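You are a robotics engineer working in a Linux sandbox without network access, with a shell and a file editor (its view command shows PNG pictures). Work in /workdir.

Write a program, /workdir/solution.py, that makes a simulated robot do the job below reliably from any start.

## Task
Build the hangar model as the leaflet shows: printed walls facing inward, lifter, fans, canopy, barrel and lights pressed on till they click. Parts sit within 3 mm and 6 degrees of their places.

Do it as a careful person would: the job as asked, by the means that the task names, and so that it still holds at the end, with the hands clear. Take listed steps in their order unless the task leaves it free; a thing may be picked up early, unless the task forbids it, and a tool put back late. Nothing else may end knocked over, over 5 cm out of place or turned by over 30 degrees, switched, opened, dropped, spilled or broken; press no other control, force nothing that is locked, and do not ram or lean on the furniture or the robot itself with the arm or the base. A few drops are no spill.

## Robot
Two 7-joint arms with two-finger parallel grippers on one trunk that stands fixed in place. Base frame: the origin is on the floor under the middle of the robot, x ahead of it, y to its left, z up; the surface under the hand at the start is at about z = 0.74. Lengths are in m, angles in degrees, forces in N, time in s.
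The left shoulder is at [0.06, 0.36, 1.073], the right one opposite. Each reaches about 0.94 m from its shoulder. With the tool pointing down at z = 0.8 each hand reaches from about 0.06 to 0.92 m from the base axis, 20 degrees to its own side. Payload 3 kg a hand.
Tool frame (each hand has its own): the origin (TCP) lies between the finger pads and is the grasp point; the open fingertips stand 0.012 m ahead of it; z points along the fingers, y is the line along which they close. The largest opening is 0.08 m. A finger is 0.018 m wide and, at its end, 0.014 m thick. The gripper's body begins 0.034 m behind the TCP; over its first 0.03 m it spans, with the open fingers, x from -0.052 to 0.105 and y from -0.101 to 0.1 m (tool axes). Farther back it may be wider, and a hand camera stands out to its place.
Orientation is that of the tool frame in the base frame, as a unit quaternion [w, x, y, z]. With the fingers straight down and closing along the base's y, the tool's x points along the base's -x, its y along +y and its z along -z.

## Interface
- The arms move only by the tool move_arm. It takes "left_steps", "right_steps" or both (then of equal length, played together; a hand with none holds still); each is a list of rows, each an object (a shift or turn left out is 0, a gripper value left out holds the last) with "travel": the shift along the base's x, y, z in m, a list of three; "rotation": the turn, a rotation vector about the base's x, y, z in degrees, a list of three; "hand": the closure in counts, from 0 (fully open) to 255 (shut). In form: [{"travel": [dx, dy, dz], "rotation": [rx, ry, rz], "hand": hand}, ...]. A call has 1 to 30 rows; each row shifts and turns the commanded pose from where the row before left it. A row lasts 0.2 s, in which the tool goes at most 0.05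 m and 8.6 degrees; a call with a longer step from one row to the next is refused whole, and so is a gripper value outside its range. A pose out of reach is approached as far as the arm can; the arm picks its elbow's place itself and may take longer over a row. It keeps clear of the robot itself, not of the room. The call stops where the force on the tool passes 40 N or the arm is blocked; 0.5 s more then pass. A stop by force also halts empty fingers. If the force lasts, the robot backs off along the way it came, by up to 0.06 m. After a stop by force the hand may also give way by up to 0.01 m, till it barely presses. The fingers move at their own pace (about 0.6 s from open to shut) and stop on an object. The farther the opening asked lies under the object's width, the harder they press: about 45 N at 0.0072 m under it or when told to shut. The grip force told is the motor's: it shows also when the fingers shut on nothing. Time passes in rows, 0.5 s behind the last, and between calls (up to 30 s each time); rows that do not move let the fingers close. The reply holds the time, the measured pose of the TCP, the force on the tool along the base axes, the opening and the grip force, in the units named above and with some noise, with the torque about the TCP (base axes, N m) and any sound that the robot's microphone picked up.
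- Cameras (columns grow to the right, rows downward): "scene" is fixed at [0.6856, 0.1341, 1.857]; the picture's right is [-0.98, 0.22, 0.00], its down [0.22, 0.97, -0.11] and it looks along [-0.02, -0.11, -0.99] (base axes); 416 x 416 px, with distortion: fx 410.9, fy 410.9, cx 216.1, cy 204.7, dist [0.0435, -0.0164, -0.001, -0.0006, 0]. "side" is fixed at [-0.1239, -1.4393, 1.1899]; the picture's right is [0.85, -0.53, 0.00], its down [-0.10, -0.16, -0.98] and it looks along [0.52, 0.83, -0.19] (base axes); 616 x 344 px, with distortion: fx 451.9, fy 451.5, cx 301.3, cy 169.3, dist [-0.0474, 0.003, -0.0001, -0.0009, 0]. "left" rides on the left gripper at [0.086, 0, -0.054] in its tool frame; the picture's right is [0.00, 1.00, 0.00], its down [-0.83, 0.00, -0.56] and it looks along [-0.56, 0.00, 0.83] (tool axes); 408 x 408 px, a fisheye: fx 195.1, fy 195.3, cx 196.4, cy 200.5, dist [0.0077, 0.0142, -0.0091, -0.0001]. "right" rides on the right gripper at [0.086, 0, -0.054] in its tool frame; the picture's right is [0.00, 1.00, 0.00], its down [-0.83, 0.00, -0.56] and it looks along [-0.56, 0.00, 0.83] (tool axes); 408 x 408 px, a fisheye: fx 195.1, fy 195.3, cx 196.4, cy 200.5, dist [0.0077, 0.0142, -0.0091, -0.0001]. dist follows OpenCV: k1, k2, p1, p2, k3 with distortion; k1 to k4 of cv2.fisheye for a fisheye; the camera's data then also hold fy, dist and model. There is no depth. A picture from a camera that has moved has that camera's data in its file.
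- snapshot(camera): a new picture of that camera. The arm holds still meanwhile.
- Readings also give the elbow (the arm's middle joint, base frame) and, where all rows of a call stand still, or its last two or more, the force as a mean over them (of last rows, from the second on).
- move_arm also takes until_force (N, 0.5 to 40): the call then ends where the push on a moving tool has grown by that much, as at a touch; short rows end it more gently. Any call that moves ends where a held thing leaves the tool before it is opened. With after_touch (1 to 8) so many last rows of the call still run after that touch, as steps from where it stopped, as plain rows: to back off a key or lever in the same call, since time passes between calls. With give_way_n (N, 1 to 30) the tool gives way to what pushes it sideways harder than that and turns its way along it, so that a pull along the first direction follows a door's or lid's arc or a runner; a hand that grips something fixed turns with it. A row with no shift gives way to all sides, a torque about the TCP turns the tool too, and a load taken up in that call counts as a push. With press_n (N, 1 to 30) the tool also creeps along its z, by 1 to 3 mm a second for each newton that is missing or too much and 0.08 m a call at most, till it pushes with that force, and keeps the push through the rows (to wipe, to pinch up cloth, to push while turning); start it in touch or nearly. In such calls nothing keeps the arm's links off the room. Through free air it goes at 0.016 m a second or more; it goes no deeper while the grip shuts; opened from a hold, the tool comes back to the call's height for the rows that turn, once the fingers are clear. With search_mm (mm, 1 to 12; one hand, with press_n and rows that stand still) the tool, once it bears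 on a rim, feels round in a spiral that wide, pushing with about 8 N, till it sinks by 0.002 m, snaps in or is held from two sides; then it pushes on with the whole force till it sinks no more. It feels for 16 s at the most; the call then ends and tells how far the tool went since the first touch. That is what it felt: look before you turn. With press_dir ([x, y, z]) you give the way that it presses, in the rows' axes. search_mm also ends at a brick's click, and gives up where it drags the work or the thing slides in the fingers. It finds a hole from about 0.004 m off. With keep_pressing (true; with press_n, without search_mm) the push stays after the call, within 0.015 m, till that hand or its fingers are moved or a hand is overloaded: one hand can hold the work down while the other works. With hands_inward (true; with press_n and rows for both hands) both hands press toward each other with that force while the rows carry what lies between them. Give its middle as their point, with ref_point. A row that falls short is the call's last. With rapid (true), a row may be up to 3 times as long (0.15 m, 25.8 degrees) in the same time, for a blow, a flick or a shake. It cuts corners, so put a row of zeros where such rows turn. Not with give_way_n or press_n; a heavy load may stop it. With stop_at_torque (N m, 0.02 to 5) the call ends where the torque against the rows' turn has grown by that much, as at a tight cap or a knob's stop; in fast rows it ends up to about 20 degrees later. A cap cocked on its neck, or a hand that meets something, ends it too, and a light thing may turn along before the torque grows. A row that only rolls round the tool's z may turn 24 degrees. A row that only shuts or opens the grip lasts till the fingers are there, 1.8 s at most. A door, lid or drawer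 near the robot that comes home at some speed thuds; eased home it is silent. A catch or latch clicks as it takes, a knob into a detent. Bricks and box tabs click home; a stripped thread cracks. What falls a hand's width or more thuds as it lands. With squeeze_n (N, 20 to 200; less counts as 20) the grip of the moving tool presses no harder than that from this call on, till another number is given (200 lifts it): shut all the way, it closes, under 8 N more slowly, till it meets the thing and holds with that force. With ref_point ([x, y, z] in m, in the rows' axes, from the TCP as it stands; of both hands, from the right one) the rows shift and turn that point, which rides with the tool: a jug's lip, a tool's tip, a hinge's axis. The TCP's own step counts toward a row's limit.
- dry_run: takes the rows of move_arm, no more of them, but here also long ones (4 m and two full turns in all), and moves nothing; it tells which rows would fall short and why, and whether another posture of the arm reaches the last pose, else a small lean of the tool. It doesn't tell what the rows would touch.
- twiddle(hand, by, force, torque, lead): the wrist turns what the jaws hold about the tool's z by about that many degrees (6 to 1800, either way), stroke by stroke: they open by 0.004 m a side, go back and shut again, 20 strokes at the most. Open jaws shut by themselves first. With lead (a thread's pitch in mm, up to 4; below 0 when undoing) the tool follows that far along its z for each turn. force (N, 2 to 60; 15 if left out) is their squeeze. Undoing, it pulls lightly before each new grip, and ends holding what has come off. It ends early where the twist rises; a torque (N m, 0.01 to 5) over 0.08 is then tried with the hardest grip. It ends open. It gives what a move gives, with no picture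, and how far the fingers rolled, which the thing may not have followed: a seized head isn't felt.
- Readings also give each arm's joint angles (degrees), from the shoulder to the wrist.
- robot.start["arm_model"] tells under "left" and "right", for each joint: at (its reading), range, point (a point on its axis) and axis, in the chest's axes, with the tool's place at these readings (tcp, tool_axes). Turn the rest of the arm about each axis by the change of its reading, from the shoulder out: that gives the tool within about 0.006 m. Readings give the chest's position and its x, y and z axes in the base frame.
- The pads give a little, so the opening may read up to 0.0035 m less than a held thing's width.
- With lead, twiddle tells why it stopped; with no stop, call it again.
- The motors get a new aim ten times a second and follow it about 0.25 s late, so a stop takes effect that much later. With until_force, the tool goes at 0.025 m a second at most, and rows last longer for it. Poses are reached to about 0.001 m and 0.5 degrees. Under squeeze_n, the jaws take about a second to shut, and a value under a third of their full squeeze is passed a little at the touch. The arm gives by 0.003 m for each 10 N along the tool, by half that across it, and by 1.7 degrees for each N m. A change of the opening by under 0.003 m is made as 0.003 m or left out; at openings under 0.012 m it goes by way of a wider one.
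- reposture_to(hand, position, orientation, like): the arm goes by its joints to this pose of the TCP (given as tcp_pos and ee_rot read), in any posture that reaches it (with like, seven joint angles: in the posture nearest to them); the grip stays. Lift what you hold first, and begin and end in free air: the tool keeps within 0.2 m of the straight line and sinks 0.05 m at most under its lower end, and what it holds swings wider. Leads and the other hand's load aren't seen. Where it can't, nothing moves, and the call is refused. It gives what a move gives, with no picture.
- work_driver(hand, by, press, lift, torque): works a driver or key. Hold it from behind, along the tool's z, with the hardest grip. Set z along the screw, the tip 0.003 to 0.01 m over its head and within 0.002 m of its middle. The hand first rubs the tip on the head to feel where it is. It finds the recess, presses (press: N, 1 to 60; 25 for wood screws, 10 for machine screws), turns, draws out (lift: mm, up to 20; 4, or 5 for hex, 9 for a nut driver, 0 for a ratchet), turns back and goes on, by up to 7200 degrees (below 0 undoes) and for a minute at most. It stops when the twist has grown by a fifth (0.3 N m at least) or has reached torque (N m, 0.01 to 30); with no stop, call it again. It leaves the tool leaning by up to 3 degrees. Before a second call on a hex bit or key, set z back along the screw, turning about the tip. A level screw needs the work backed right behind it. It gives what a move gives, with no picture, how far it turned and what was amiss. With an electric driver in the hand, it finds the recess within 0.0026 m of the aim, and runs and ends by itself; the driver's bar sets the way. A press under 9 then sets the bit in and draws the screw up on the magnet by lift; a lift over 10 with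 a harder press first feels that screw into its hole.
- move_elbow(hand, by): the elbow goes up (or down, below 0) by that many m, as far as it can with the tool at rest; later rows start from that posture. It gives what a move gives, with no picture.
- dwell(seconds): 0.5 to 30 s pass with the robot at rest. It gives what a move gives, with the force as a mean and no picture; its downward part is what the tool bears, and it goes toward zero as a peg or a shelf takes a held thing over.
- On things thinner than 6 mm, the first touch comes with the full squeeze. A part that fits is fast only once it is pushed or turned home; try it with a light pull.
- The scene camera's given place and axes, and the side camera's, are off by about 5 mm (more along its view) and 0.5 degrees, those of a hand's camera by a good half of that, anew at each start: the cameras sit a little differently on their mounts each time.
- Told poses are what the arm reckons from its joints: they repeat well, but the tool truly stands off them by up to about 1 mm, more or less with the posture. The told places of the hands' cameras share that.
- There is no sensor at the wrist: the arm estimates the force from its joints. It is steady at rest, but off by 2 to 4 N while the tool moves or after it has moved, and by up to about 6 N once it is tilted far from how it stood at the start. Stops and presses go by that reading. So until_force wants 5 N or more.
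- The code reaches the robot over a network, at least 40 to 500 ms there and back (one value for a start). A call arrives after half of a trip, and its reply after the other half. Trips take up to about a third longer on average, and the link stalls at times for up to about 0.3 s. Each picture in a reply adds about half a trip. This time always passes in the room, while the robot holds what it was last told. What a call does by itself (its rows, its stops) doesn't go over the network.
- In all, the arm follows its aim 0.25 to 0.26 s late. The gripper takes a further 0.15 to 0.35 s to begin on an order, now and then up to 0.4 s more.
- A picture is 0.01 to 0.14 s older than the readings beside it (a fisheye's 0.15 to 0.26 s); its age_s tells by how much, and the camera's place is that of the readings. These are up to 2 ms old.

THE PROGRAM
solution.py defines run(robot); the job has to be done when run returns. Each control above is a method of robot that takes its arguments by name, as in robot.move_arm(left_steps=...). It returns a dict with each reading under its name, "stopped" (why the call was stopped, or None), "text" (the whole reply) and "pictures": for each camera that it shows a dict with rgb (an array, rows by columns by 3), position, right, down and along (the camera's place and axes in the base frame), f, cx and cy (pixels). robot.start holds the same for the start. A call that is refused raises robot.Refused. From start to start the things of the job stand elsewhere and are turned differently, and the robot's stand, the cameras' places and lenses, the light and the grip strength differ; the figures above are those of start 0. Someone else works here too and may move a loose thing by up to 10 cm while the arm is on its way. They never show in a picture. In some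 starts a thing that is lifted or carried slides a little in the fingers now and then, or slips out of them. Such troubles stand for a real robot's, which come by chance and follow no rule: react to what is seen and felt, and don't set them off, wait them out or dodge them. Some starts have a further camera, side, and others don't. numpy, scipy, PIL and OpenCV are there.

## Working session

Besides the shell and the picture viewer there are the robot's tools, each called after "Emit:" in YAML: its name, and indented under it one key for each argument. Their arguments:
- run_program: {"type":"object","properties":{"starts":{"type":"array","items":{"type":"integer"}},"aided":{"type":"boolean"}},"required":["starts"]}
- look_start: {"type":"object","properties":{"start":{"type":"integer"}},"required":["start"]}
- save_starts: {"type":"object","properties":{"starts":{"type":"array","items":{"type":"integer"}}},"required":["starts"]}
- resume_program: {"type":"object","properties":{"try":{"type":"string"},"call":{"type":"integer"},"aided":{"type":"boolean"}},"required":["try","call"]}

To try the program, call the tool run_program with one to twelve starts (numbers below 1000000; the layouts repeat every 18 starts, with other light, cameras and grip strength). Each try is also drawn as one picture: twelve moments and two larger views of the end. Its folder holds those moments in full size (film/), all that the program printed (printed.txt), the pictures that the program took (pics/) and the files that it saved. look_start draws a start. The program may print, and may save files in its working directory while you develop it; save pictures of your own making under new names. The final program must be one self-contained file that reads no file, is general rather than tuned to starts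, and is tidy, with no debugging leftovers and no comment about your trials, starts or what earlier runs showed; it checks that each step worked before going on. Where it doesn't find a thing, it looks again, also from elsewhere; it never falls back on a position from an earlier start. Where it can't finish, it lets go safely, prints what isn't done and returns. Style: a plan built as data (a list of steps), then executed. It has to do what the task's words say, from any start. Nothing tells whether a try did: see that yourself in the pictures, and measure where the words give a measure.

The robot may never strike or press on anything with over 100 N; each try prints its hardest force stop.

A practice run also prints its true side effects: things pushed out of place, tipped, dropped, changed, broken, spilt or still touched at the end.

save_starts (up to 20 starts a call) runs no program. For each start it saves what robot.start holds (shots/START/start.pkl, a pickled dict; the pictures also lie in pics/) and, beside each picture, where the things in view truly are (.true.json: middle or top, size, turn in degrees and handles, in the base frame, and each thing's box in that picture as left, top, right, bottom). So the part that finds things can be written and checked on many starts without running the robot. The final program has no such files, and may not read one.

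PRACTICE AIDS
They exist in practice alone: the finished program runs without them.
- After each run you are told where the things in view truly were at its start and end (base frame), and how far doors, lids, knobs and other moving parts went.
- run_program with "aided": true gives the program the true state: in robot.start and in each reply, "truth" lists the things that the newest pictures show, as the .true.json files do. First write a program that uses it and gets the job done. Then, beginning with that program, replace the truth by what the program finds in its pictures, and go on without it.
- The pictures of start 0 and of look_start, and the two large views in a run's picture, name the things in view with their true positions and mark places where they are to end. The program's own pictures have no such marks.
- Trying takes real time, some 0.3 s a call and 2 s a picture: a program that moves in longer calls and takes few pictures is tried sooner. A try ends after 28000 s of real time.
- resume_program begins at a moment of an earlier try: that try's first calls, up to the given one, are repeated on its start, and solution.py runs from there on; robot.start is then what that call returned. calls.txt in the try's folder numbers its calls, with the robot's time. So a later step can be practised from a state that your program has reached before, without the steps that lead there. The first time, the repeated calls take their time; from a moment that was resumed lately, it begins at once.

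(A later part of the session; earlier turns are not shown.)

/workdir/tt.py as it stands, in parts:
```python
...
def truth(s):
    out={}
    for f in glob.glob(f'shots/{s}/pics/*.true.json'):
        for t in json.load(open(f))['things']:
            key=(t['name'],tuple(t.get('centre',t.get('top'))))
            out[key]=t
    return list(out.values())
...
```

```bash
cd /workdir && cat src/p5*.py src/p6*.py
```

```text
# ---------------------------------------------------------------- the arms

DOWN = turn(Y, 180)
ROW_TRAVEL, ROW_TURN, MAX_ROWS = 0.035, 8.0, 30
FULL_OPENING = 0.08
TOOL_LENGTH, WRIST_OFFSET, WRIST_REACH = 0.207, 0.088, 0.705
TOUCH_FORCE = 8


class Trouble(Exception):
    """Something went otherwise than planned; the step is tried again from what is seen."""


def tool_pose(position, yaw=0.0, pitch=0.0):
    """Fingers down; the camera looks toward the yaw, and the pitch swings the fingers that way."""
    return pose(position) @ turn(Z, yaw) @ turn(Y, -pitch) @ DOWN


class Arm:
    """One arm. It keeps track of the pose it was last told (aim) and of what it holds."""

    def __init__(self, robot, hand):
        self.robot, self.hand, self.side = robot, hand, SIDE[hand]
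        self.reply = robot.start
        self.aim = self.tool
        chest = pose(robot.start["chest position"], np.transpose(robot.start["chest axes"]))
        self.shoulder = apply(chest, robot.start["arm_model"][hand]["point"][0])
        self.home = tool_pose(self.shoulder + (0.33, -0.02 * self.side, -0.07))
        self.mount = inverse(self.tool) @ told_camera_pose(robot.snapshot(camera=hand)["pictures"][hand])
        self.grey = 100.0
        self.load = self.grasp = None
        self.clicks = 0

    def reading(self, name):
        return np.array(self.reply[f"{self.hand}_{name}"])

    @property
    def tool(self):
        return pose(self.reading("tcp_pos"), Rotation.from_quat(np.roll(self.reading("ee_rot"), -1)).as_matrix())

    @property
    def opening(self):
        return float(self.reading("opening"))

    def posture(self, tools):
        """The wrist's distance from the shoulder, the tool's lean, and its yaw with the arm's own heading."""
        x, z = tools[..., :3, 0], tools[..., :3, 2]
        flange = tools[..., :3, 3] - TOOL_LENGTH * z - self.shoulder
        wrist = flange - WRIST_OFFSET * unit(flange - z * (flange * z).sum(-1, keepdims=True))
        ahead = heading(flange.T)
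        yaw = heading(((z - Z) * -x[..., 2:] / (1 - z[..., 2:] + 1e-9) - x).T)
        middle = ahead - 45 * self.side
        lean = np.degrees(np.arccos(np.clip(-z[..., 2], -1, 1)))
        return np.linalg.norm(wrist, axis=-1), lean, middle + wrapped(yaw - middle), ahead

    def strain(self, tools):
        """A cost for standing at each tool pose; infinite out of reach."""
        stretch, lean, yaw, ahead = self.posture(tools)
        twist = np.abs(yaw - ahead + 45 * self.side)
        cost = stretch + np.maximum(stretch - 0.66, 0) / 0.04 + lean / 40 + np.abs(yaw - ahead) / 400
        return np.where((stretch < WRIST_REACH) & (stretch > 0.24) & (twist < 152 - lean / 2) & (lean < 56),
                        cost, np.inf)

    def between(self, A, B, travel=ROW_TRAVEL, swing=ROW_TURN):
        """Poses from A to B that turn the way the wrist can go."""
        a, b = (np.r_[T[:3, 3], swing_onto(-Z, T[:3, 2]), self.posture(T)[2]] for T in (A, B))
        angle = np.degrees(np.linalg.norm(b[3:6] - a[3:6])) + abs(b[6] - a[6])
        n = int(np.ceil(max(np.linalg.norm(b[:3] - a[:3]) / travel, angle / swing, 1)))
        return [pose(c[:3], cv2.Rodrigues(c[3:6])[0]) @ turn(Z, c[6]) @ DOWN for c in np.linspace(a, b, n + 1)[1:]]

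    def rows(self, poses):
        return {f"{self.hand}_steps": [{"travel": (B[:3, 3] - A[:3, 3]).tolist(),
                                        "rotation": np.degrees(rotation_vector(B[:3, :3] @ A[:3, :3].T)).tolist()}
                                       for A, B in zip([self.aim] + poses, poses)]}

    def can_reach(self, *waypoints):
        poses = [self.aim]
        for T in waypoints:
            poses += self.between(poses[-1], T, 0.3, 45)
        try:
            return "fall short" not in self.robot.dry_run(**self.rows(poses[1:]))["text"]
        except self.robot.Refused:
            return False

    def send(self, poses, **options):
        """Plays the poses. Tells why the arm stopped on the way, if it did."""
        for k in range(0, len(poses), MAX_ROWS):
            part, start = poses[k:k + MAX_ROWS], self.aim
            self.reply = self.robot.move_arm(**self.rows(part), **options)
            self.clicks += any(word in str(self.reply.get("heard")) for word in ("snap", "click"))
            stopped, self.aim = self.reply["stopped"], part[-1]
            if stopped and "row's line" in stopped:
                way = unit(part[-1][:3, 3] - start[:3, 3])
                self.aim = shifted(start, way * (way @ (self.tool - start)[:3, 3]))
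            elif stopped or gap(self.aim, self.tool)[0] > 0.015 or gap(self.aim, self.tool)[1] > 5:
                stopped, self.aim = stopped or "it fell short", self.tool
            if stopped:
                return stopped
        return None

    def move(self, *waypoints, travel=ROW_TRAVEL):
        poses = [self.aim]
        for T in waypoints:
            poses += self.between(poses[-1], T, travel) + [T]
        stopped = self.send(poses[1:] + poses[-1:])
        if stopped:
            raise Trouble(f"the {self.hand} arm: {stopped}")

    def feel(self, shift, force=TOUCH_FORCE, travel=1.5 * MM):
        """Goes straight on till the tool meets that force. Tells whether it did."""
        stopped = self.send(self.between(self.aim, shifted(self.aim, shift), travel), until_force=force)
        if stopped and "force" not in stopped:
            raise Trouble(f"the {self.hand} arm: {stopped}")
        return bool(stopped)

    def settle(self, goal, within=0.2 * MM):
        """Comes down onto the goal in shrinking steps, each of which makes up for what the arm missed."""
        for rest in np.array([2, 1, 0.5, 0, 0]) * MM:
            tool, aim = self.tool, self.aim
            self.move(pose(aim[:3, 3] + goal[:3, 3] + Z * rest - tool[:3, 3], (goal @ inverse(tool) @ aim)[:3, :3]),
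                      travel=5 * MM)
            if np.linalg.norm((goal - self.tool)[:2, 3]) < within and gap(goal, self.tool)[1] < within / MM:
                return

    def grip(self, opening):
        counts = int(np.clip(255 * (1 - opening / FULL_OPENING), 0, 255))
        self.reply = self.robot.move_arm(**{f"{self.hand}_steps": [{"hand": counts}, {}, {}, {}]})
        if self.reply["stopped"]:
            self.aim = self.tool

    def look(self):
        picture = self.robot.snapshot(camera=self.hand)["pictures"][self.hand]
        return View(picture, self.tool, self.mount, self.opening, self.grey)


# ---------------------------------------------------------------- room for the hand

TABLE_HALF_WIDTH, TABLE_BEHIND, TABLE_IN_FRONT = 0.62, 0.37, 0.38


class Relief:
    """The height of everything on the table. Beyond the table's sides and back, nothing may go."""
    CELL = 1.5 * MM

    def __init__(self, middle, things):
        self.origin = middle[:2] - (0.55, TABLE_HALF_WIDTH)
        self.grid = ground_grid((self.origin[0], middle[0] + TABLE_BEHIND),
                                (self.origin[1], middle[1] + TABLE_HALF_WIDTH), 0, self.CELL)
        heights = np.full(self.grid.shape[:2], TABLE_Z, np.float32)
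        heights[-1] = heights[:, 0] = heights[:, -1] = 2
        for thing in things:
            for solid in thing.kind.shape.solids:
                i, j = self.cells(apply(thing.pose, solid.corners))
                patch = np.s_[max(i.min() - 1, 0):i.max() + 2, max(j.min() - 1, 0):j.max() + 2]
                normals = solid.normals @ thing.pose[:3, :3].T
                rise = np.where(np.abs(normals[:, 2]) < 1e-6, 1e-6, normals[:, 2])
                offsets = solid.offsets + self.CELL / 2 * np.linalg.norm(normals[:, :2], axis=1)
                cuts = (offsets - (self.grid[patch] - thing.pose[:3, 3]) @ normals.T) / rise
                top, bottom = cuts[..., rise > 0].min(-1), cuts[..., rise < 0].max(-1)
                heights[patch] = np.maximum(heights[patch], np.where(top > bottom, top, 0))
        self.maps = {0: heights}

    def cells(self, points):
        index = np.int32((points[..., :2] - self.origin) / self.CELL + 0.5)
        return tuple(np.clip(index[..., k], 0, self.grid.shape[k] - 1) for k in (0, 1))

    def clearance(self, points, margin):
        """How high the lowest of the points stands over all that is within the margin (mm) of it sideways."""
        if margin not in self.maps:
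            size = 2 * round(margin * MM / self.CELL) + 1
            self.maps[margin] = cv2.dilate(self.maps[0], cv2.getStructuringElement(cv2.MORPH_ELLIPSE, (size, size)))
        return (points[..., 2] - self.maps[margin][self.cells(points)]).min(-1)

    def crowding(self, tool, width):
        """A cost for how little room the hand has here, and how far the fingers may open."""
        body = apply(tool, BODY_POINTS)
        if self.clearance(body, 3) < 3 * MM:
            return np.inf, None
        cost = 1.5 * (self.clearance(body, 7) < 5 * MM) + 0.4 * (self.clearance(body, 15) < 10 * MM)
        options = [(np.inf, None)]
        for extra, opening in ((0, width + 16 * MM), (0.5, width + 8 * MM)):
            fingers = apply(tool, finger_points(width, opening))
            free = self.clearance(fingers, 1.5)
            if free > 0.8 * MM:
                extra += 0.3 * (free < 2 * MM) + (self.clearance(fingers, 4.5) < 0.8 * MM)
                options.append((cost + extra, opening))
        return min(options, key=lambda option: option[0])


# ---------------------------------------------------------------- choosing grasps

@dataclass(eq=False)
class Hold:
    """A way to hold a kind of part: the part's pose in the tool's axes."""
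    grasp: np.ndarray
    width: float
    cost: float


@cache
def holds_for(kind):
    holds = []
    for grip, sign, angle, back in itertools.product(kind.grips, (1, -1), range(0, 360, 10), (0, 2.5, 5, 7, 9)):
        y = sign * grip.axis
        tool = pose(np.array(grip.point) * MM, np.c_[np.cross(y, -Z), y, -Z]) @ turn(Y, angle)
        tool = tool @ pose(-Z * (PAD_CENTRE + back * MM))
        if len(kind.ups) == 1 and (tool[2, 2] > -0.8 or back > 7):
            continue
        points = apply(tool, np.vstack([BODY_POINTS, finger_points((grip.width + 4) * MM, (grip.width + 8) * MM)]))
        points = points[np.linalg.norm(points - kind.shape.centre, axis=1) < kind.shape.radius + 5 * MM]
        if (kind.shape.distance(points) > 1 * MM).all():
            holds.append(Hold(inverse(tool), grip.width * MM, grip.cost + 0.006 * back ** 2))
    return holds


@dataclass
class Stance:
    """An arm at a part: the part's pose as the hold counts it, and how far the fingers open there."""
    cost: float
    arm: Arm = None
    hold: Hold = None
    part: np.ndarray = None
    opening: float = None

    @property
    def tool(self):
        return self.part @ inverse(self.hold.grasp)


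NO_STANCE = Stance(np.inf)


@dataclass
class Transfer:
    """One carry of a part. The cost counts the carries that have to follow it, too."""
    cost: float
    pick: Stance = None
    place: Stance = None
    final: bool = False


NO_TRANSFER = Transfer(np.inf)


def cheapest(options, otherwise):
    return min(options, key=lambda option: option.cost, default=otherwise)


class Planner:
    """Finds how to bring a part to its goal, setting it down on the way to take it anew where needed."""

    def __init__(self, arms, relief, floor, kind, goal, banned):
        self.arms, self.relief, self.floor, self.kind, self.goal, self.banned = arms, relief, floor, kind, goal, banned
        self.holds = holds_for(kind)
        self.tools = np.array([inverse(hold.grasp) for hold in self.holds])
        self.finals, self.known = {}, {}

    def stance(self, arm, hold, parts):
        """The best of these equal poses of the part to hold it at."""
        tools, best = parts @ inverse(hold.grasp), NO_STANCE
        strains = arm.strain(tools) + 3 * np.abs(tools[:, 2, 1])
        for k in np.argsort(strains):
            if strains[k] >= best.cost or abs(tools[k, 2, 1]) > 0.6:
                break
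            if any(arm is other and np.less(gap(tools[k], T), (0.02, 12)).all() for other, T in self.banned):
                continue
            crowding, opening = self.relief.crowding(tools[k], hold.width)
            if strains[k] + crowding < best.cost:
                best = Stance(strains[k] + crowding, arm, hold, parts[k], opening)
        return best

    def candidates(self, T):
        """The equal poses of a part at rest, and the holds that come at it from above, the most upright first."""
        if self.kind.fold == ROUND and abs(T[2, 2]) < 0.99:
            T = T @ turn(Z, heading(T[2]))
        parts = T @ self.kind.symmetries
        rising = np.einsum("pi,hij->phj", parts[:, 2, :3], self.tools[:, :3, :3])
        downward = np.where(np.abs(rising[..., 1]) < (0.1 if self.kind.fold == ROUND else 0.6), -rising[..., 2], 0)
        return parts, [self.holds[k] for k in np.argsort(-downward.max(0), kind="stable") if downward[:, k].max() > 0.55]

    def direct(self, T):
        parts, holds = self.candidates(T)
        best = NO_TRANSFER
        for hold, arm in itertools.product(holds, self.arms):
            lean = np.degrees(np.arccos(np.clip(-hold.grasp[2, 2], -1, 1)))
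            if lean > 31 or hold.cost + lean / 15 + 1 > best.cost:
                continue
            if (arm, hold) not in self.finals:
                goals = self.goal @ self.kind.symmetries[:self.kind.fold]
                self.finals[arm, hold] = self.stance(arm, hold, goals)
            place = self.finals[arm, hold]
            cost = hold.cost + lean / 15 + place.cost
            if cost + 0.4 < best.cost:
                pick = self.stance(arm, hold, parts)
                best = cheapest([best, Transfer(cost + pick.cost, pick, place, True)], None)
        return best

    def ways_down(self, hold):
        """For each side that the part can be set down on from this hold: a cost, its pose at release and at rest."""
        shape, ways = self.kind.shape, {}
        hand = apply(inverse(hold.grasp), np.vstack([HAND.corners, WRIST.corners]))
        fingers = apply(inverse(hold.grasp), finger_points(hold.width))
        closing, outward = hold.grasp[1, :3], -hold.grasp[2, :3]
        for name, up in enumerate((Z, X, -X, Y, -Y)[:1 if len(self.kind.ups) == 1 else 5]):
            if abs(up @ closing) > 0.1 or up @ outward < 0.3:
                continue
            rest = swung(pose(-shape.centre), swing_onto(up, Z), np.zeros(3))
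            for tilt in (0, 10) if self.kind is PILLAR else (0, 10, 20):
                T = swung(rest, np.radians(tilt) * unit(swing_onto(rest[:3, :3] @ outward, Z)), np.zeros(3))
                lows = [apply(T, points)[:, 2].min() for points in (shape.corners, fingers, hand)]
                drop = max(0.5 * MM, lows[0] - lows[1] + 1.2 * MM, lows[0] - lows[2] + 5.2 * MM)
                cost = tilt / 15 + drop / (4 * MM) + np.arccos(min(1, T[2, :3] @ outward)) * 1.4
                if drop < 4 * MM and cost < ways.get(name, [np.inf])[0]:
                    ways[name] = cost, shifted(T, Z * (drop - lows[0])), rest
        return ways

    def spots(self, near):
        """Free, level places to set the part down on, with room round them."""
        places, spots = self.relief.grid[130:-130:14, 100:-100:14].reshape(-1, 3).copy(), []
        places[:, 2] = self.floor.height(places)
        disc = np.vstack([circle(r, 0, n=int(r + 6)) for r in np.arange(2, self.kind.shape.radius / MM + 12, 8)]) * MM
        places = places[np.ptp(self.floor.height(places[:, None] + disc), axis=1) == 0]
        places = places[self.relief.clearance(places[:, None] + disc, 7) > -MM]
        costs = np.linalg.norm(places - near, axis=1) + np.linalg.norm(places - self.goal[:3, 3], axis=1)
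        for radius in (50, 80, 110):
            costs += np.minimum(-self.relief.clearance(places[:, None] + circle(radius, 0) * MM, 15), 0.03) * 5
        for k in np.argsort(costs):
            if len(spots) < 6 and all(np.linalg.norm(places[k] - spot) > 0.1 for spot in spots):
                spots.append(places[k])
        return spots

    def by_stages(self, T, stages, spots, onward):
        """The best first carry of a way that sets the part down so many times, then goes on as onward says."""
        if not stages:
            return onward(T)
        (parts, holds), options, best = self.candidates(T), {}, NO_TRANSFER
        for hold, arm in itertools.product(holds, self.arms):
            if hold not in self.known:
                self.known[hold] = self.ways_down(hold)
            for name, (cost, release, rest) in self.known[hold].items():
                if hold.cost + cost + 0.4 < options.get((arm, name), [np.inf])[0]:
                    pick = self.stance(arm, hold, parts)
                    if hold.cost + cost + pick.cost < options.get((arm, name), [np.inf])[0]:
                        options[arm, name] = hold.cost + cost + pick.cost, name, pick, release, rest
        for cost, name, pick, release, rest in options.values():
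            for (k, spot), yaw in itertools.product(enumerate(spots), range(0, 360, 45)):
                frame = pose(spot) @ turn(Z, yaw)
                place = self.stance(pick.arm, pick.hold, (frame @ release)[None])
                if cost + place.cost + 0.1 * k + 1 < best.cost:
                    key = stages, name, k, yaw % (360 // self.kind.fold) if name == 0 else yaw
                        lying = self.floor.lowered(self.kind.shape.corners, frame @ rest)
                        self.known[key] = self.by_stages(lying, stages - 1, spots, onward).cost
                    best = cheapest([best, Transfer(cost + place.cost + 0.1 * k + self.known[key], pick, place)], None)
        return best

    def next_transfer(self, T):
        best = self.direct(T)
        if best.cost > EASY_COST:
            spots = self.spots(T[:3, 3])
            best = cheapest([best, self.by_stages(T, 1, spots, self.direct)], None)
            if best.cost == np.inf:
                best = self.by_stages(T, 2, spots[:3], self.direct)
        return best


EASY_COST = 4.5
```

```bash
cd /workdir && cat src/p7*.py src/p8*.py
```

```text
# ---------------------------------------------------------------- what is where

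KIT = [RAIL, HULL] + 4 * [PILLAR] + [BARREL, CANOPY] + 2 * [LIGHT] + 2 * [FAN]
PART_SHARE = 0.4


def square_round(centre, half):
    return ground_grid(centre[0] + np.array([-half, half]), centre[1] + np.array([-half, half]), 0, 3 * MM)


class Bench:
    """The things on the table, as last seen."""

    def __init__(self, base):
        self.base, self.middle = Thing(BASE, base), base[:3, 3].copy()
        self.mat = self.leaflet = self.holder = None
        self.parts = []

    def things(self, *but):
        return [t for t in [self.mat, self.base, self.leaflet, self.holder] + self.parts if t and t not in but]

    @property
    def floor(self):
        return Floor([slab for slab in (self.mat, self.base) if slab])

    @property
    def table(self):
        x, y = self.middle[:2]
        return ground_grid((x - TABLE_IN_FRONT, x + TABLE_BEHIND), (y - TABLE_HALF_WIDTH, y + TABLE_HALF_WIDTH),
                           TABLE_Z, 4 * MM)

    def relief(self, *but):
        return Relief(self.middle, self.things(*but))

    def covers(self, *but):
        return [t.cover for t in self.things(self.mat, self.base, *but)] + [(POST_SHAPE, self.base.pose)]

    def witnesses(self, views, *but):
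        return [Witness(view, self.covers(*but)) for view in views]

    def move_base(self, T):
        for part in self.parts:
            if part.built:
                part.pose = T @ inverse(self.base.pose) @ part.pose
        self.base.pose = T

    def missing(self):
        have = [thing.kind for thing in self.things()]
        return list((Counter([MAT, LEAFLET, HOLDER, *WALLS] + KIT) - Counter(have)).elements())

    def find_missing(self, views):
        self.mat = self.mat or self.find_mat(views)
        self.leaflet = self.leaflet or self.find_leaflet(views)
        if self.mat and not self.holder:
            self.find_holder(views)
        for kinds in ([RAIL], [HULL], [PILLAR], [BARREL, CANOPY, LIGHT, FAN]):
            wanted = Counter(kind for kind in self.missing() if kind in kinds)
            witnesses = self.witnesses(views) if wanted else []
            found = [(readings[0], kind) for kind, count in wanted.items()
                     for readings in sightings(kind, witnesses, self.floor, self.table, count + 1)]
            for best, kind in sorted(found, key=lambda option: -option[0].quality):
                part = Thing(kind, best.pose)
                if best.edges > PART_SHARE and kind in self.missing() and not any(map(part.overlaps, self.parts)):
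                    self.parts.append(part)

    def find_mat(self, views):
        green = ground_evidence(self.witnesses(views), "green", self.table + Z * 0.01)
        centre = self.table.reshape(-1, 3)[cv2.blur(green, (200, 75), borderType=cv2.BORDER_CONSTANT).argmax()]
        guess = pose(centre + Z * 0.01) @ turn(Z, -90)
        T, share = fit_edges(views, MAT.shape, guess, level_at(guess[2, 3], 1e-5, 1e-5), (6, 4, 3, 2))
        return Thing(MAT, T) if share > 0.25 else None

    def find_leaflet(self, views):
        """Finds the line where the paper meets the table."""
        witnesses = self.witnesses(views)
        bare = np.maximum(*(ground_evidence(witnesses, paint, self.table) for paint in ("wood", "green")))
        paper = cv2.blur(-bare, (106, 3), borderType=cv2.BORDER_CONSTANT)
        rise = np.where(self.table[..., 0] > self.middle[0] + 0.1, 1.5 * paper - np.roll(paper, 3, 0), -9)
        foot = self.table.reshape(-1, 3)[rise.argmax()] - X * 6 * MM
        return Thing(LEAFLET, pose(foot) @ turn(Z, -90))

    def find_holder(self, views):
        witnesses = self.witnesses(views)
        for witness in witnesses:  # the table is wooden too, so only what shows against the mat counts
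            witness.mask *= 1 - witness.view.mask([self.mat.cover])
        for best, *_ in sightings(FULL_HOLDER, witnesses, self.floor, self.table):
            if best.edges > PART_SHARE:
                self.holder = Thing(HOLDER, best.pose)
                self.parts += self.walls_in_holder(views)

    def slots(self):
        return [self.holder.pose @ pose(np.array([0, y, 6]) * MM) for y in SLOTS]

    def walls_in_holder(self, views):
        """Tells by the prints which wall stands in which slot, and which way it faces."""
        slots, choices = self.slots(), []
        for slot in slots:
            others = [(DOOR_WALL.shape, T) for T in slots if T is not slot] + [self.holder.cover]
            witnesses, ways = [Witness(view, others, slot[:3, 3]) for view in views], slot @ HOLDER.symmetries
            scores = {kind: paint_score(witnesses, kind.shape, ways)[0] for kind in WALLS}
            choices.append({kind: (score.max(), ways[score.argmax()]) for kind, score in scores.items()})
        order = max(itertools.permutations(WALLS), key=lambda kinds: sum(c[k][0] for c, k in zip(choices, kinds)))
        return [Thing(kind, choice[kind][1]) for choice, kind in zip(choices, order)]

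    def locate(self, part, views, within):
        """Finds a part anew near where it was. Tells whether it did."""
        found = sightings(part.kind, self.witnesses(views, part), self.floor, square_round(part.centre, within))
        if found and found[0][0].edges > PART_SHARE:
            part.pose = found[0][0].pose
            return True
        return False


# ---------------------------------------------------------------- the plan

@dataclass
class Step:
    """A part's place on the base (mm), how far above it the part meets its pin, post or groove, and how it seats."""
    kind: Kind
    at: tuple
    lead: float
    yaw: float = 0
    clicks: bool = False

    @property
    def place(self):
        return pose(np.array(self.at) * MM) @ turn(Z, self.yaw)


PLAN = [
    Step(BARREL, (-50, 20, 0), 8, clicks=True),
    Step(HULL, (27, -24, 0), 7, clicks=True),
    Step(FAN, (9.5, 16.2, 4.5), 6, clicks=True),
    Step(FAN, (9.5, -64.2, 4.5), 6, clicks=True),
    Step(CANOPY, (30.6, -24, 19.7), 6, clicks=True),
    Step(PILLAR, (-95, -35, 0), 89),
    Step(PILLAR, (-95, 60, 0), 89),
    Step(PILLAR, (0, 60, 0), 89),
    Step(PILLAR, (95, 60, 0), 89),
    Step(WINDOW_WALL, (-47.5, 60, 0), 70),
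    Step(PIPE_WALL, (-95, 12.5, 0), 70, yaw=90),
    Step(DOOR_WALL, (47.5, 60, 0), 70),
    Step(RAIL, (0, 12.5, 70), 19),
    Step(LIGHT, (95, 60, 80), 9, clicks=True),
    Step(LIGHT, (-95, -35, 80), 9, clicks=True),
]

# Tool poses over the base: ahead, height, yaw and pitch. Camera places over the table: ahead and outward.
CALIBRATION_POSES = [(0, 0.9, -20, 0), (0, 0.93, -25, 30), (-0.06, 0.9, -110, 0), (-0.11, 0.9, -25, -20),
                     (-0.07, 0.9, 60, 0)]
SWEEPS = [[(-0.13, 0.17), (0.06, 0.19), (0.06, 0.39), (-0.13, 0.39)],
          [(-0.22, 0.05), (-0.22, 0.29), (-0.03, 0.46), (0.1, 0.3), (-0.03, 0.27), (-0.05, 0.1)]]


# ---------------------------------------------------------------- doing it

class Builder:
    def __init__(self, robot):
        self.arms = [Arm(robot, hand) for hand in HANDS]
        self.bench = None

    # ---- getting about

    def outline(self, arm):
        points = [BODY_POINTS, finger_points(arm.opening)]
        return np.vstack(points + ([apply(arm.grasp, arm.load.kind.shape.skin)] if arm.load else []))

    def lifts(self, arm, poses):
        """How far each tool pose has to rise to keep well clear of everything."""
        relief, outline = self.bench.relief(arm.load), self.outline(arm)
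        return np.array([max(0, 0.014 - relief.clearance(apply(T, outline), 15)) for T in poses])

    def go(self, arm, goal):
        """Rises, crosses at a clear height and comes down to the goal; the last stretch it feels its way."""
        for other in self.arms:
            if other is not arm and goal is not arm.home and gap(other.aim, other.home)[0] > 0.05:
                self.go(other, other.home)
        inward = [shifted(T, (arm.home - T)[:3, 3] * (0.6, 0.6, 0)) for T in (arm.aim, goal)]
        for route in ([arm.aim, goal], [arm.aim, *inward, goal]):
            path = [arm.aim] + [T for A, B in zip(route, route[1:]) for T in arm.between(A, B, 0.012, 5)]
            heights = np.array(path)[:, 2, 3] + self.lifts(arm, path)
            if heights.max() < 1.1:
                break
        else:
            raise Trouble("no clear way")
        waypoints = [shifted(T, Z * (heights.max() - T[2, 3])) for T in route]
        arm.move(*waypoints, shifted(goal, Z * (heights[-1] - goal[2, 3])))
        if heights[-1] > goal[2, 3] + MM and arm.feel(Z * (goal[2, 3] - heights[-1]), 12, 5 * MM):
            raise Trouble("something is in the way")

    def look_from(self, arm, eye):
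        """Takes a picture from as near that place as reach and room allow."""
        back = unit((arm.shoulder - eye) * (1, 1, 0))
        poses = [tool_pose(eye + back * retreat, heading(-back), pitch)
                 for retreat in np.arange(0, 0.3, 0.02) for pitch in (0, 15)]
        poses = [T for T in (T @ pose(-arm.mount[:3, 3]) for T in poses) if arm.posture(T)[0] < WRIST_REACH - 0.01]
        lift, T = min(zip(self.lifts(arm, poses), poses), key=lambda option: option[0] > 0.12)
        self.go(arm, shifted(T, Z * lift))
        return arm.look()

    def nearest_arm(self, point):
        return min(self.arms, key=lambda arm: np.linalg.norm(point - arm.shoulder))

    # ---- looking

    def spot_base(self, arm):
        for x, y in ((0.68, 0.05), (0.76, 0.12), (0.58, -0.05), (0.7, 0.3)):
            arm.move(tool_pose((x, y * arm.side, 0.97), -20 * arm.side))
            base = find_base(arm.look())
            if base is not None:
                return base
        raise Trouble("the base isn't to be seen")

    def calibrate(self, arm):
        base, views = self.bench.base.pose, []
        for ahead, z, yaw, pitch in CALIBRATION_POSES:
            arm.move(tool_pose((base[0, 3] + ahead, base[1, 3] + 0.02 * arm.side, z), yaw * arm.side, pitch))
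            views.append(arm.look())
        found = calibrate(views, base)
        if not found:
            raise Trouble("the views of the base don't agree")
        arm.mount, self.bench.base.pose = arm.mount @ found[0], found[1]
        plate = apply(found[1], BASE.shape.skin[BASE.shape.paint == "grey"])
        arm.grey = np.median(np.vstack([view.colours(plate) for view in views]), 0)
        for view in views:
            view.pose, view.grey = view.tool @ arm.mount, arm.grey
        return views

    def sweep(self, arm, places):
        return [self.look_from(arm, self.bench.middle + (x, y * arm.side, 0.22)) for x, y in places]

    def survey(self):
        left, right = self.arms
        right.move(right.home)
        self.bench, views = Bench(self.spot_base(left)), []
        for arm in self.arms:
            views += self.calibrate(arm)[::2] + self.sweep(arm, SWEEPS[0])
            self.go(arm, arm.home)
        self.bench.find_missing(views)
        if self.bench.missing():
            self.bench.find_missing([view for arm in self.arms for view in self.sweep(arm, SWEEPS[1])])

    def study(self, part):
        """Looks closely at a loose part from three sides."""
        arm = self.nearest_arm(part.centre)
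        arm.grip(FULL_OPENING)
        frame = pose(part.centre) @ turn(Z, heading(part.centre - arm.shoulder))
        height = 0.1 + 0.6 * part.kind.shape.radius
        views = [self.look_from(arm, apply(frame, (x, y, height))) for x, y in ((-0.05, 0.07), (-0.05, -0.07), (0, 0))]
        if part.kind not in WALLS and not any(self.bench.locate(part, views, within) for within in (0.04, 0.16)):
            raise Trouble(f"the {part.kind.name} isn't where it was")

    # ---- taking and setting down

    def plan(self, parts, goal):
        """The part to take and its next carry, checked for reach."""
        banned = []
        for _ in range(6):
            options = [(Planner(self.arms, self.bench.relief(part), self.bench.floor, part.kind, goal, banned)
                        .next_transfer(part.pose), part) for part in parts]
            transfer, part = min(options, key=lambda option: option[0].cost)
            if transfer.cost == np.inf:
                break
            arm, tools = transfer.pick.arm, [transfer.pick.tool, transfer.place.tool]
            failed = next((T for k, T in enumerate(tools) if not arm.can_reach(*tools[:k + 1])), None)
            if failed is None:
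                return part, transfer
            banned.append((arm, failed))
        raise Trouble(f"no way to take the {parts[0].kind.name}")

    def pick(self, part, stance):
        arm, shape, T = stance.arm, part.kind.shape, stance.part
        hover = shifted(stance.tool, Z * 0.04)
        overhead = shifted(hover, (part.centre - (hover @ arm.mount)[:3, 3]) * (0.8, 0.8, 0) + Z * 0.02)
        poses = [overhead, hover] if arm.posture(hover)[1] < 15 and arm.strain(overhead) < np.inf else [hover]
        arm.grip(stance.opening)
        views = []
        for spot, lift in zip(poses, self.lifts(arm, poses)):
            if lift < 0.1 or spot is hover:
                self.go(arm, shifted(spot, Z * lift))
                views.append(arm.look().behind(self.bench.covers(part)))
        T, share = fit_edges(views, shape, T, resting(shape, T))
        if share < PART_SHARE or gap(T, stance.part)[0] > 4 * MM:
            raise Trouble(f"the {part.kind.name} isn't where it was")
        tool = T @ inverse(stance.hold.grasp)
        if arm.feel((tool - arm.aim)[:3, 3] + Z * 4 * MM, 10, 5 * MM):
            raise Trouble("the fingers met something")
        arm.settle(tool, 0.5 * MM)
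        slip = inverse(arm.tool) @ tool
        arm.grip(0)
        if not -4.5 * MM < arm.opening - stance.hold.width < 1.5 * MM or arm.opening < 1 * MM:
            raise Trouble(f"the fingers missed the {part.kind.name}")
        arm.load, arm.grasp = part, nudged(np.eye(4), twist_between(np.eye(4), slip) * SLIDING) @ stance.hold.grasp
        arm.move(shifted(arm.aim, Z * 0.025), travel=8 * MM)

    def let_go(self, arm, opening):
        if arm.load:
            arm.load.pose, arm.load = arm.tool @ arm.grasp, None
        arm.grip(opening)
        arm.move(shifted(arm.aim, Z * 0.035), travel=0.012)

    def set_down(self, stance):
        arm = stance.arm
        self.go(arm, shifted(stance.part @ inverse(arm.grasp), Z * 0.015))
        arm.feel(-Z * 0.016, 6)
        self.let_go(arm, stance.opening)

    # ---- fitting

    def sight(self, arm):
        """Measures the base and the part in the hand in one picture."""
        view, shape, bench = arm.look(), arm.load.kind.shape, self.bench
        held = view.tool @ arm.grasp
        base, share = fit_edges([view.behind([t.cover for t in bench.parts if t is not arm.load] + [(shape, held)])],
                                BASE.shape, bench.base.pose, level_at(PLATE_Z, 1 * MM, 0.002))
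        if share < BASE_SHARE:
            raise Trouble("the base isn't where it was")
        bench.move_base(base)
        spread = np.array([0.3 * MM, 0.3 * MM, 0.5 * MM, 0.004, 0.01, 0.004])
        held, share = fit_edges([view.behind(bench.covers(arm.load))], shape, held,
                                lambda T: twist_between(view.tool, T @ inverse(arm.grasp)) / spread)
        arm.grasp = inverse(view.tool) @ held

    def fit(self, step, stance):
        arm, part, lead = stance.arm, stance.arm.load, step.lead * MM
        place = inverse(self.bench.base.pose) @ stance.part

        def seat(height=0.0):
            return shifted(self.bench.base.pose @ place @ inverse(arm.grasp), Z * height)

        def short():
            return (arm.tool - seat())[2, 3]

        self.go(arm, seat(lead + 0.022))
        self.sight(arm)
        arm.move(seat(lead + 7 * MM), travel=5 * MM)
        self.sight(arm)
        arm.settle(seat(lead + 2 * MM))
        clicks = arm.clicks
        for _ in range(4):
            arm.feel(-Z * (short() + 4 * MM), travel=max(1 * MM, short() / 25))
            if short() < (lead - 2 * MM if step.clicks else 2 * MM):
                break
            arm.send([arm.aim] * 10, press_n=10, search_mm=3, press_dir=[0, 0, -1])
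        if step.clicks:
            arm.feel(-Z * 0.02, 30, 1 * MM)
        if short() > 2 * MM or (step.clicks and arm.clicks == clicks):
            raise Trouble(f"the {part.kind.name} doesn't go home")
        self.let_go(arm, stance.opening)
        part.pose, part.built = self.bench.base.pose @ place, True

    def do(self, step):
        for _ in range(4):
            goal = self.bench.base.pose @ step.place
            part, _ = self.plan([p for p in self.bench.parts if p.kind is step.kind and not p.built], goal)
            self.study(part)
            _, transfer = self.plan([part], goal)
            self.pick(part, transfer.pick)
            if transfer.final:
                return self.fit(step, transfer.place)
            self.set_down(transfer.place)


SLIDING = np.array([1, 0, 1, 0, 1, 0])


def run(robot):
    builder = Builder(robot)
    builder.survey()
    for step in PLAN:
        builder.do(step)
```

```bash
cd /workdir && cat ed.py dev.py data.py t17.py t18.py t13.py t14.py mont.py
```

```text
def sub(f,*prs):
    s=open('/workdir/src/'+f).read()
    for a,b in zip(prs[::2],prs[1::2]):
        assert s.count(a)==1,(f,s.count(a),a); s=s.replace(a,b)
    open('/workdir/src/'+f,'w').write(s)
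def between(f,a,b,new):
    s=open('/workdir/src/'+f).read(); i=s.index(a); j=s.index(b,i) if b else len(s)
    open('/workdir/src/'+f,'w').write(s[:i]+new+s[j:])
import glob,json,sys,os
for _f in sorted(glob.glob('/workdir/src/p*.py')): exec(compile(open(_f).read(),_f,'exec'))
np.set_printoptions(precision=4,suppress=True,linewidth=170)
from rect import grid,gam
def pic(path):
    path=path.replace('.png','')
    d=json.load(open(path+'.json')); d['rgb']=cv2.imread(path+'.png')[:,:,::-1].copy(); return d
def overlay(view,shape,T,size=440,reach=1.5,pad=10,g=0.7,label=None):
    px=view.project(apply(T,shape.corners)); lo=np.maximum(px.min(0)-pad,0); hi=np.minimum(px.max(0)+pad,view.rgb.shape[1::-1])
    c=(lo+hi)/2; s=size/max((hi-lo).max(),10)
    M=np.array([[s,0,size/2-s*c[0]],[0,s,size/2-s*c[1]]])
    if view.fisheye: M=np.array([[-s,0,size/2+s*c[0]],[0,-s,size/2+s*c[1]]])
    im=gam(np.clip(cv2.warpAffine(view.rgb,M,(size,size),flags=cv2.INTER_CUBIC),0,255)[:,:,::-1],g).copy()
    m=match_edges(view,shape,T,reach)
    if m:
        for p,o,w in zip(m.pixels,m.offsets,m.weights):
            q=M@np.r_[p,1]; cv2.circle(im,(int(q[0]*16),int(q[1]*16)),16,(255,255,0) if w>.2 and abs(o)<.7 else (255,0,255),-1,cv2.LINE_AA,4)
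    if label: cv2.putText(im,label,(3,14),0,0.45,(0,255,255),1)
    return im
def ortho(view,T,xs,ys,z,res):
    u,v=np.meshgrid(np.arange(xs[0],xs[1],res),np.arange(ys[1],ys[0],-res))
    return np.clip(sample(view.rgb,view.project(apply(T,np.stack([u,v,np.full(u.shape,z)],-1)*MM)),cv2.INTER_CUBIC),0,255)
from dev import *
STARTS=[0,2,3,4,6,8,9,10,11,13,14,15]
def entries(s):
    d=f'/workdir/runs/008_start{s}'; log=json.load(open(d+'/log.json'))
    fs=[f for f in sorted(glob.glob(d+'/pics/*.png')) if ('left' in f or 'right' in f) and '000_' not in f][2:]
    assert len(fs)==len(log),(len(fs),len(log))
    for e,f in zip(log,fs): e['file']=f; e['tool']=np.array(e['tool']); e['aim']=np.array(e['aim'])
    return log
import pickle,tt
CAL=pickle.load(open('/workdir/v/cal.pkl','rb'))
def views(s):
    out=[]
    for e in entries(s):
        v=View(pic(e['file']),e['tool'],CAL[s,e['hand']][0]); v.tag=e['tag']; v.hand=e['hand']; v.file=e['file']; out.append(v)
    return out
def truths(s):
    out={}
    for e in entries(s):
        for t in e['truth'] or []:
            if 'centre' in t: out[(t['name'],)+tuple(t['centre'])]=t
    return list(out.values())
NAMES={'grooved pillar':PILLAR,'door wall panel':DOOR_WALL,'pipe wall panel':PIPE_WALL,'window wall panel':WINDOW_WALL,'corner rail':RAIL,'warning light':LIGHT,'lifter hull':HULL,'cockpit canopy':CANOPY,'fuel barrel':BARREL,'lift fan':FAN,'slotted wall holder':HOLDER}
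from t13 import *
class FakeRobot:
    start=pickle.load(open('shots/0/start.pkl','rb'))
    def snapshot(self,camera): return self.start
def show(t):
    if t.cost==np.inf: return 'NONE'
    a=t.pick.arm; f=lambda s:'%.0f/%.0f'%tuple(a.posture(s.tool)[1:3])
    return '%s %.1f[%s>%s]'%(a.hand[0],t.cost,f(t.pick),f(t.place))
if __name__=='__main__':
 arms=[Arm(FakeRobot(),h) for h in HANDS]
 for s in map(int,sys.argv[1:]):
    vs,base,mat,cov=setup(s); tr=truths(s); b=Bench(base.pose); t0=time.time()
    b.find_missing([v for v in vs if v.tag=='survey']+[v for v in vs if v.tag=='cal'][::2])
    out=[f'{s} {time.time()-t0:.0f}s miss {[k.name for k in b.missing()]} mat {((b.mat.pose-base.pose)[:2,3]/MM).round(1)} leaf {((b.leaflet.pose-base.pose)[:2,3]/MM).round()}']
    for p in b.parts:
        d,ti,ya,t=err(p.kind,p.pose,tr)
        if d>3 or abs(ti)>8 or abs(ya)>8: out.append('!!%s %.0fmm t%.0f(%d) y%.0f'%(p.kind.name,d,ti,t['tilt'],ya))
    pickle.dump([(t.kind.name,t.pose) for t in b.things()],open(f'v/bench{s}.pkl','wb'))
    print(*out,flush=True)
from t14 import *
ims=[]
for s in (0,3,13):
    vs,base,mat,cov=setup(s); b=Bench(base.pose); b.mat=mat
    sv=[v for v in vs if v.tag=='survey']+[v for v in vs if v.tag=='cal'][::2]
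    H=cov[1][1]; W=b.witnesses(sv); near=nearest(sv,H[:3,3],3)
    T,sh=fit_edges(near,FULL_HOLDER.shape,H,resting(FULL_HOLDER.shape,H)); print(sh,gap(T,H),paint_score(W,FULL_HOLDER.shape,T[None]).ravel())
    table=b.table; rows, columns = np.nonzero(b.floor.height(table) > TABLE_Z)
    F=sightings(FULL_HOLDER,W,b.floor,table[rows.min():rows.max(), columns.min():columns.max()]); print([(r.pose[:3,3],heading(r.pose[:,0]).round(),r.paint,r.edges) for r in F[0][:2]] if F else None)
    ims.append(overlay(near[0],FULL_HOLDER.shape,T,380))
ims.append(overlay(sv[6],LEAFLET.shape,cov[0][1],380))
cv2.imwrite('v/a.png',grid(ims,4))
from data import *
import time
def greys(s,vs):
    B=CAL[s,'right'][1]; P=apply(B,BASE.shape.skin[BASE.shape.paint=='grey'])
    for h in HANDS:
        g=np.median(np.vstack([sample(v.rgb,v.project(P)[None])[0][v.framed(v.project(P))&v.uncovered(P)] for v in vs if v.hand==h and v.tag=='cal']),0)
        for v in vs:
            if v.hand==h: v.grey=g
def setup(s):
    vs=views(s); greys(s,vs); B=CAL[s,'right'][1]
    base=Thing(BASE,B); mat=Thing(MAT,shifted(B,(0,0,.75-B[2,3]))); H=pose(np.r_[B[:2,3]+(.035,.275),.75],B[:3,:3])
    cov=[(LEAFLET.shape,mat.pose@pose((0,.172,-.01))),(HOLDER.shape,H)]+[(DOOR_WALL.shape,H@pose((0,y*MM,.006))) for y in SLOTS]
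    return vs,base,mat,cov
def err(kind,T,tr):
    c=apply(T,kind.shape.centre); t=min([t for t in tr if NAMES.get(t['name']) is kind],key=lambda t:np.linalg.norm(c-t['centre']))
    return np.linalg.norm((c-t['centre'])[:2])/MM, np.degrees(np.arccos(np.clip(T[2,2],-1,1)))-t['tilt'], wrapped((heading(T[:3,0])-t['yaw'])*kind.fold)/kind.fold*(kind.fold<5 and (t['tilt']<45 or kind is CANOPY)),t
if __name__=='__main__':
  for s in map(int,sys.argv[1:]):
    vs,base,mat,cov=setup(s); tr=truths(s); fl=Floor([mat,base]); bx,by=base.pose[:2,3]
    sv=[v for v in vs if v.tag=='survey']; g=ground_grid((bx-.3,bx+.37),(by-.62,by+.62),0,.004); cov.append(base.cover)
    t0=time.time(); line=[]
    for kind,n in ((RAIL,1),(HULL,1),(BARREL,1),(CANOPY,1),(PILLAR,4),(LIGHT,2),(FAN,2)):
        F=sightings(kind,[Witness(v,cov) for v in sv],fl,g,n)
        if len(F)<n: line.append(kind.name+' MISSING')
        for r in F:
            d,ti,ya,t=err(kind,r[0].pose,tr); cov.append((kind.shape,r[0].pose))
            line.append('%s %.2f/%.2f'%(kind.name[:3],r[0].paint,r[0].edges)+(' !![%.0fmm t%.0f(%d) y%.0f]'%(d,ti,t['tilt'],ya) if d>3 or abs(ti)>8 or abs(ya)>8 else ''))
    print(s,'%.0fs'%(time.time()-t0),'; '.join(line).replace('0.','.'),flush=True)
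from t13 import *
def crop(v,P,w,n=200,img=None):
    P=np.array(P,float);a=unit(P-v.pose[:3,3]); r=-v.pose[:3,0]; r=unit(r-a*(r@a)); d=np.cross(a,r)
    u,q=np.meshgrid(np.linspace(-w/2,w/2,n),np.linspace(-w/2,w/2,n)); px=v.project(P+u[...,None]*r+q[...,None]*d)
    if img is not None: return np.uint8(np.clip(sample(img,px)*127+128,0,255))
    return gam(np.clip(sample(v.rgb,px,cv2.INTER_CUBIC),0,255)[:,:,::-1]).copy()
def nearest(vs,c,n): 
    c=np.array(c); return sorted([v for v in vs if v.framed(v.project(c),15) and v.uncovered(c[None])[0]],key=lambda v:np.linalg.norm(v.pose[:3,3]-c))[:n]
if __name__=='__main__':
  ims=[]
  for s,name,p,w in ((3,'canopy','blue',.06),(10,'canopy','blue',.06),(15,'canopy','blue',.06),(8,'canopy','blue',.06),(3,'barrel','red',.06),(2,'barrel','red',.06),(14,'light','amber',.05),(8,'fan','orange',.05),(0,'pillar','slate',.16),(4,'fan','orange',.05)):
    vs,base,mat,cov=setup(s); ts=[t for t in truths(s) if name in t['name']]; t=max(ts,key=lambda t:t['tilt']-t['centre'][2]) if s else min(ts,key=lambda t:abs(t['centre'][1]-.267))
    v=nearest([v for v in vs if v.tag=='survey'],t['centre'],1)[0]; W=Witness(v,cov)
    ims+=[crop(v,t['centre'],w),crop(v,t['centre'],w,img=v.evidence(p)*W.mask)]+[crop(v,t['centre'],w) for v in nearest(vs,t['centre'],2)]
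    cv2.putText(ims[-4],f"{s} {name} T{t['tilt']}",(2,12),0,.45,(0,255,255))
  cv2.imwrite('v/a.png',grid(ims,8))
import sys,cv2,numpy as np,glob
def mont(files,out,cols=3,scale=1.0,rot=True,crop=None):
    ims=[]
    for f in files:
        i=cv2.imread(f)
        if crop: i=i[crop[1]:crop[3],crop[0]:crop[2]]
        if rot and ('left' in f or 'right' in f): i=i[::-1,::-1]
        i=cv2.resize(i,None,fx=scale,fy=scale,interpolation=cv2.INTER_CUBIC)
        cv2.putText(i,f.split('/')[-1][:-4],(3,14),0,0.5,(0,255,255),1); ims.append(i)
    h=max(i.shape[0] for i in ims);w=max(i.shape[1] for i in ims)
    G=np.zeros((h*((len(ims)+cols-1)//cols),w*min(cols,len(ims)),3),np.uint8)
    for k,i in enumerate(ims): G[k//cols*h:k//cols*h+i.shape[0],k%cols*w:k%cols*w+i.shape[1]]=i
    cv2.imwrite(out,G)
if __name__=='__main__':
    mont(sys.argv[4:],sys.argv[1],int(sys.argv[2]),float(sys.argv[3]))
```

View /workdir/start0/pics/000_scene.png

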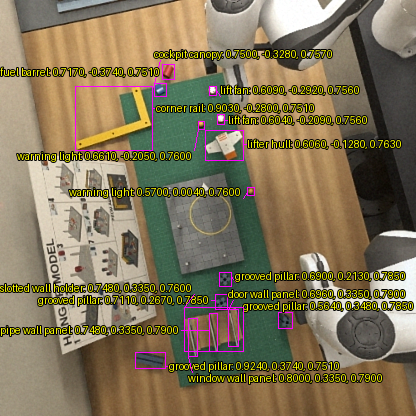

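```bash
cd /workdir && ls v | head -80; ls runs; cat tt.py rect.py; python3 -c "
import tt
for t in tt.truth(1): print(t)
"
```

```text
a.png
b.pkl
b.png
bench0.pkl
bench10.pkl
bench11.pkl
bench13.pkl
bench14.pkl
bench15.pkl
bench2.pkl
bench3.pkl
bench4.pkl
bench6.pkl
bench8.pkl
bench9.pkl
cal.pkl
cal1.pkl
col.pkl
d13.txt
s0.png
sc0.png
sc1.png
sc2.png
002_start9
003_start1
004_start1
005_start1
006_start1
007_start1
008_start0
008_start10
008_start11
008_start13
008_start14
008_start15
008_start2
008_start3
008_start4
008_start6
008_start8
008_start9
import json,glob,sys
def truth(s):
    out={}
    for f in glob.glob(f'shots/{s}/pics/*.true.json'):
        for t in json.load(open(f))['things']:
            key=(t['name'],tuple(t.get('centre',t.get('top'))))
            out[key]=t
    return list(out.values())
if __name__=='__main__':
    import collections
    by=collections.defaultdict(list)
    for s in range(18):
        for t in truth(s): by[t['name']].append((s,t))
    for n,l in by.items():
        print('==',n,len(l),set(tuple(t['size']) for s,t in l), set(k for s,t in l for k in t))
        if 'wall panel' in n and 'door' not in n: 
            print([t['yaw'] for s,t in l]); continue
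        print(' | '.join(f"{s}:{t['centre'][0]:.3f},{t['centre'][1]:.3f},{t['centre'][2]:.3f} y{t['yaw']:.0f}"+(f" T{t['tilt']}" if t['tilt'] else '') for s,t in l))
from cam import *
def plane(c,o,ax,ay,w,h,res):
    u,v=np.meshgrid(np.arange(int(w/res))*res-w/2,np.arange(int(h/res))*res-h/2)
    P=np.array(o)+u[...,None]*np.array(ax)+v[...,None]*np.array(ay)
    m=c.proj(P).astype(np.float32)
    return cv2.remap(c.rgb[:,:,::-1],m[...,0],m[...,1],cv2.INTER_CUBIC)
def zoom(c,P,w,n=400):
    P=np.array(P,float);a=P-c.p;a/=np.linalg.norm(a)
    r=-c.R[0]; r=r-a*(r@a); r/=np.linalg.norm(r); d=np.cross(a,r)
    return plane(c,P,r,d,w,w,w/n*0.99999)
def grid(ims,cols):
    h=max(i.shape[0] for i in ims);w=max(i.shape[1] for i in ims)
    G=np.zeros((h*((len(ims)+cols-1)//cols),w*min(cols,len(ims)),3),np.uint8)
    for k,i in enumerate(ims): G[k//cols*h:k//cols*h+i.shape[0],k%cols*w:k%cols*w+i.shape[1]]=i if i.ndim==3 else i[...,None]
    return G
def gam(i,g=0.7): return (255*(i/255.)**g).astype(np.uint8)
{'name': 'grooved pillar', 'centre': [0.662, 0.105, 0.785], 'size': [0.022, 0.022, 0.07], 'yaw': 86.0, 'tilt': 0, 'foot_top_z': [0.75, 0.82], 'box': [122, 156, 144, 184]}
{'name': 'grooved pillar', 'centre': [0.543, -0.079, 0.785], 'size': [0.022, 0.022, 0.07], 'yaw': 163.0, 'tilt': 0, 'foot_top_z': [0.75, 0.82], 'box': [28, 110, 61, 136]}
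{'name': 'grooved pillar', 'centre': [0.592, 0.28, 0.785], 'size': [0.022, 0.022, 0.07], 'yaw': -16.0, 'tilt': 0, 'foot_top_z': [0.75, 0.82], 'box': [218, 121, 240, 145]}
{'name': 'grooved pillar', 'centre': [0.722, 0.264, 0.785], 'size': [0.022, 0.022, 0.07], 'yaw': -52.0, 'tilt': 0, 'foot_top_z': [0.75, 0.82], 'box': [207, 180, 224, 211]}
{'name': 'door wall panel', 'centre': [0.646, 0.185, 0.79], 'size': [0.081, 0.003, 0.068], 'yaw': -90.0, 'tilt': 0, 'foot_top_z': [0.756, 0.824], 'box': [148, 157, 196, 171]}
{'name': 'pipe wall panel', 'centre': [0.698, 0.185, 0.79], 'size': [0.081, 0.003, 0.068], 'yaw': -90.0, 'tilt': 0, 'foot_top_z': [0.756, 0.824], 'box': [152, 180, 196, 197]}
{'name': 'window wall panel', 'centre': [0.75, 0.185, 0.79], 'size': [0.081, 0.003, 0.068], 'yaw': -90.0, 'tilt': 0, 'foot_top_z': [0.756, 0.824], 'box': [155, 202, 196, 218]}
{'name': 'corner rail', 'centre': [0.735, -0.365, 0.755], 'size': [0.212, 0.117, 0.01], 'yaw': -90.0, 'tilt': 0, 'foot_top_z': [0.75, 0.76], 'box': [-2, 176, 37, 212]}
{'name': 'warning light', 'centre': [0.641, -0.288, 0.76], 'size': [0.017, 0.017, 0.02], 'yaw': -86.0, 'tilt': 0, 'foot_top_z': [0.75, 0.77], 'box': [7, 163, 15, 171]}
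{'name': 'warning light', 'centre': [0.576, -0.441, 0.76], 'size': [0.017, 0.017, 0.02], 'yaw': -121.0, 'tilt': 0, 'foot_top_z': [0.75, 0.77], 'box': [-23, 149, -16, 158]}
{'name': 'lifter hull', 'centre': [0.561, -0.297, 0.763], 'size': [0.071, 0.104, 0.026], 'yaw': 29.0, 'tilt': 0, 'foot_top_z': [0.75, 0.776], 'box': [-13, 117, 15, 159]}
{'name': 'cockpit canopy', 'centre': [0.652, -0.235, 0.757], 'size': [0.026, 0.02, 0.014], 'yaw': 172.0, 'tilt': 0, 'foot_top_z': [0.75, 0.764], 'box': [19, 163, 29, 176]}
{'name': 'fuel barrel', 'centre': [0.703, -0.44, 0.765], 'size': [0.022, 0.022, 0.03], 'yaw': -90.0, 'tilt': 0, 'foot_top_z': [0.75, 0.78], 'box': [-12, 184, -2, 195]}
{'name': 'lift fan', 'centre': [0.604, -0.5, 0.747], 'size': [0.021, 0.021, 0.013], 'yaw': -67.0, 'tilt': 1, 'foot_top_z': [0.74, 0.754], 'box': [-24, 158, -19, 167]}
{'name': 'lift fan', 'centre': [0.706, -0.502, 0.746], 'size': [0.021, 0.021, 0.013], 'yaw': 170.0, 'tilt': 0, 'foot_top_z': [0.74, 0.753], 'box': [-14, 185, -10, 191]}
{'name': 'slotted wall holder', 'centre': [0.698, 0.185, 0.76], 'size': [0.08, 0.14, 0.02], 'yaw': -90.0, 'tilt': 0, 'foot_top_z': [0.75, 0.77], 'box': [154, 146, 196, 202]}
```

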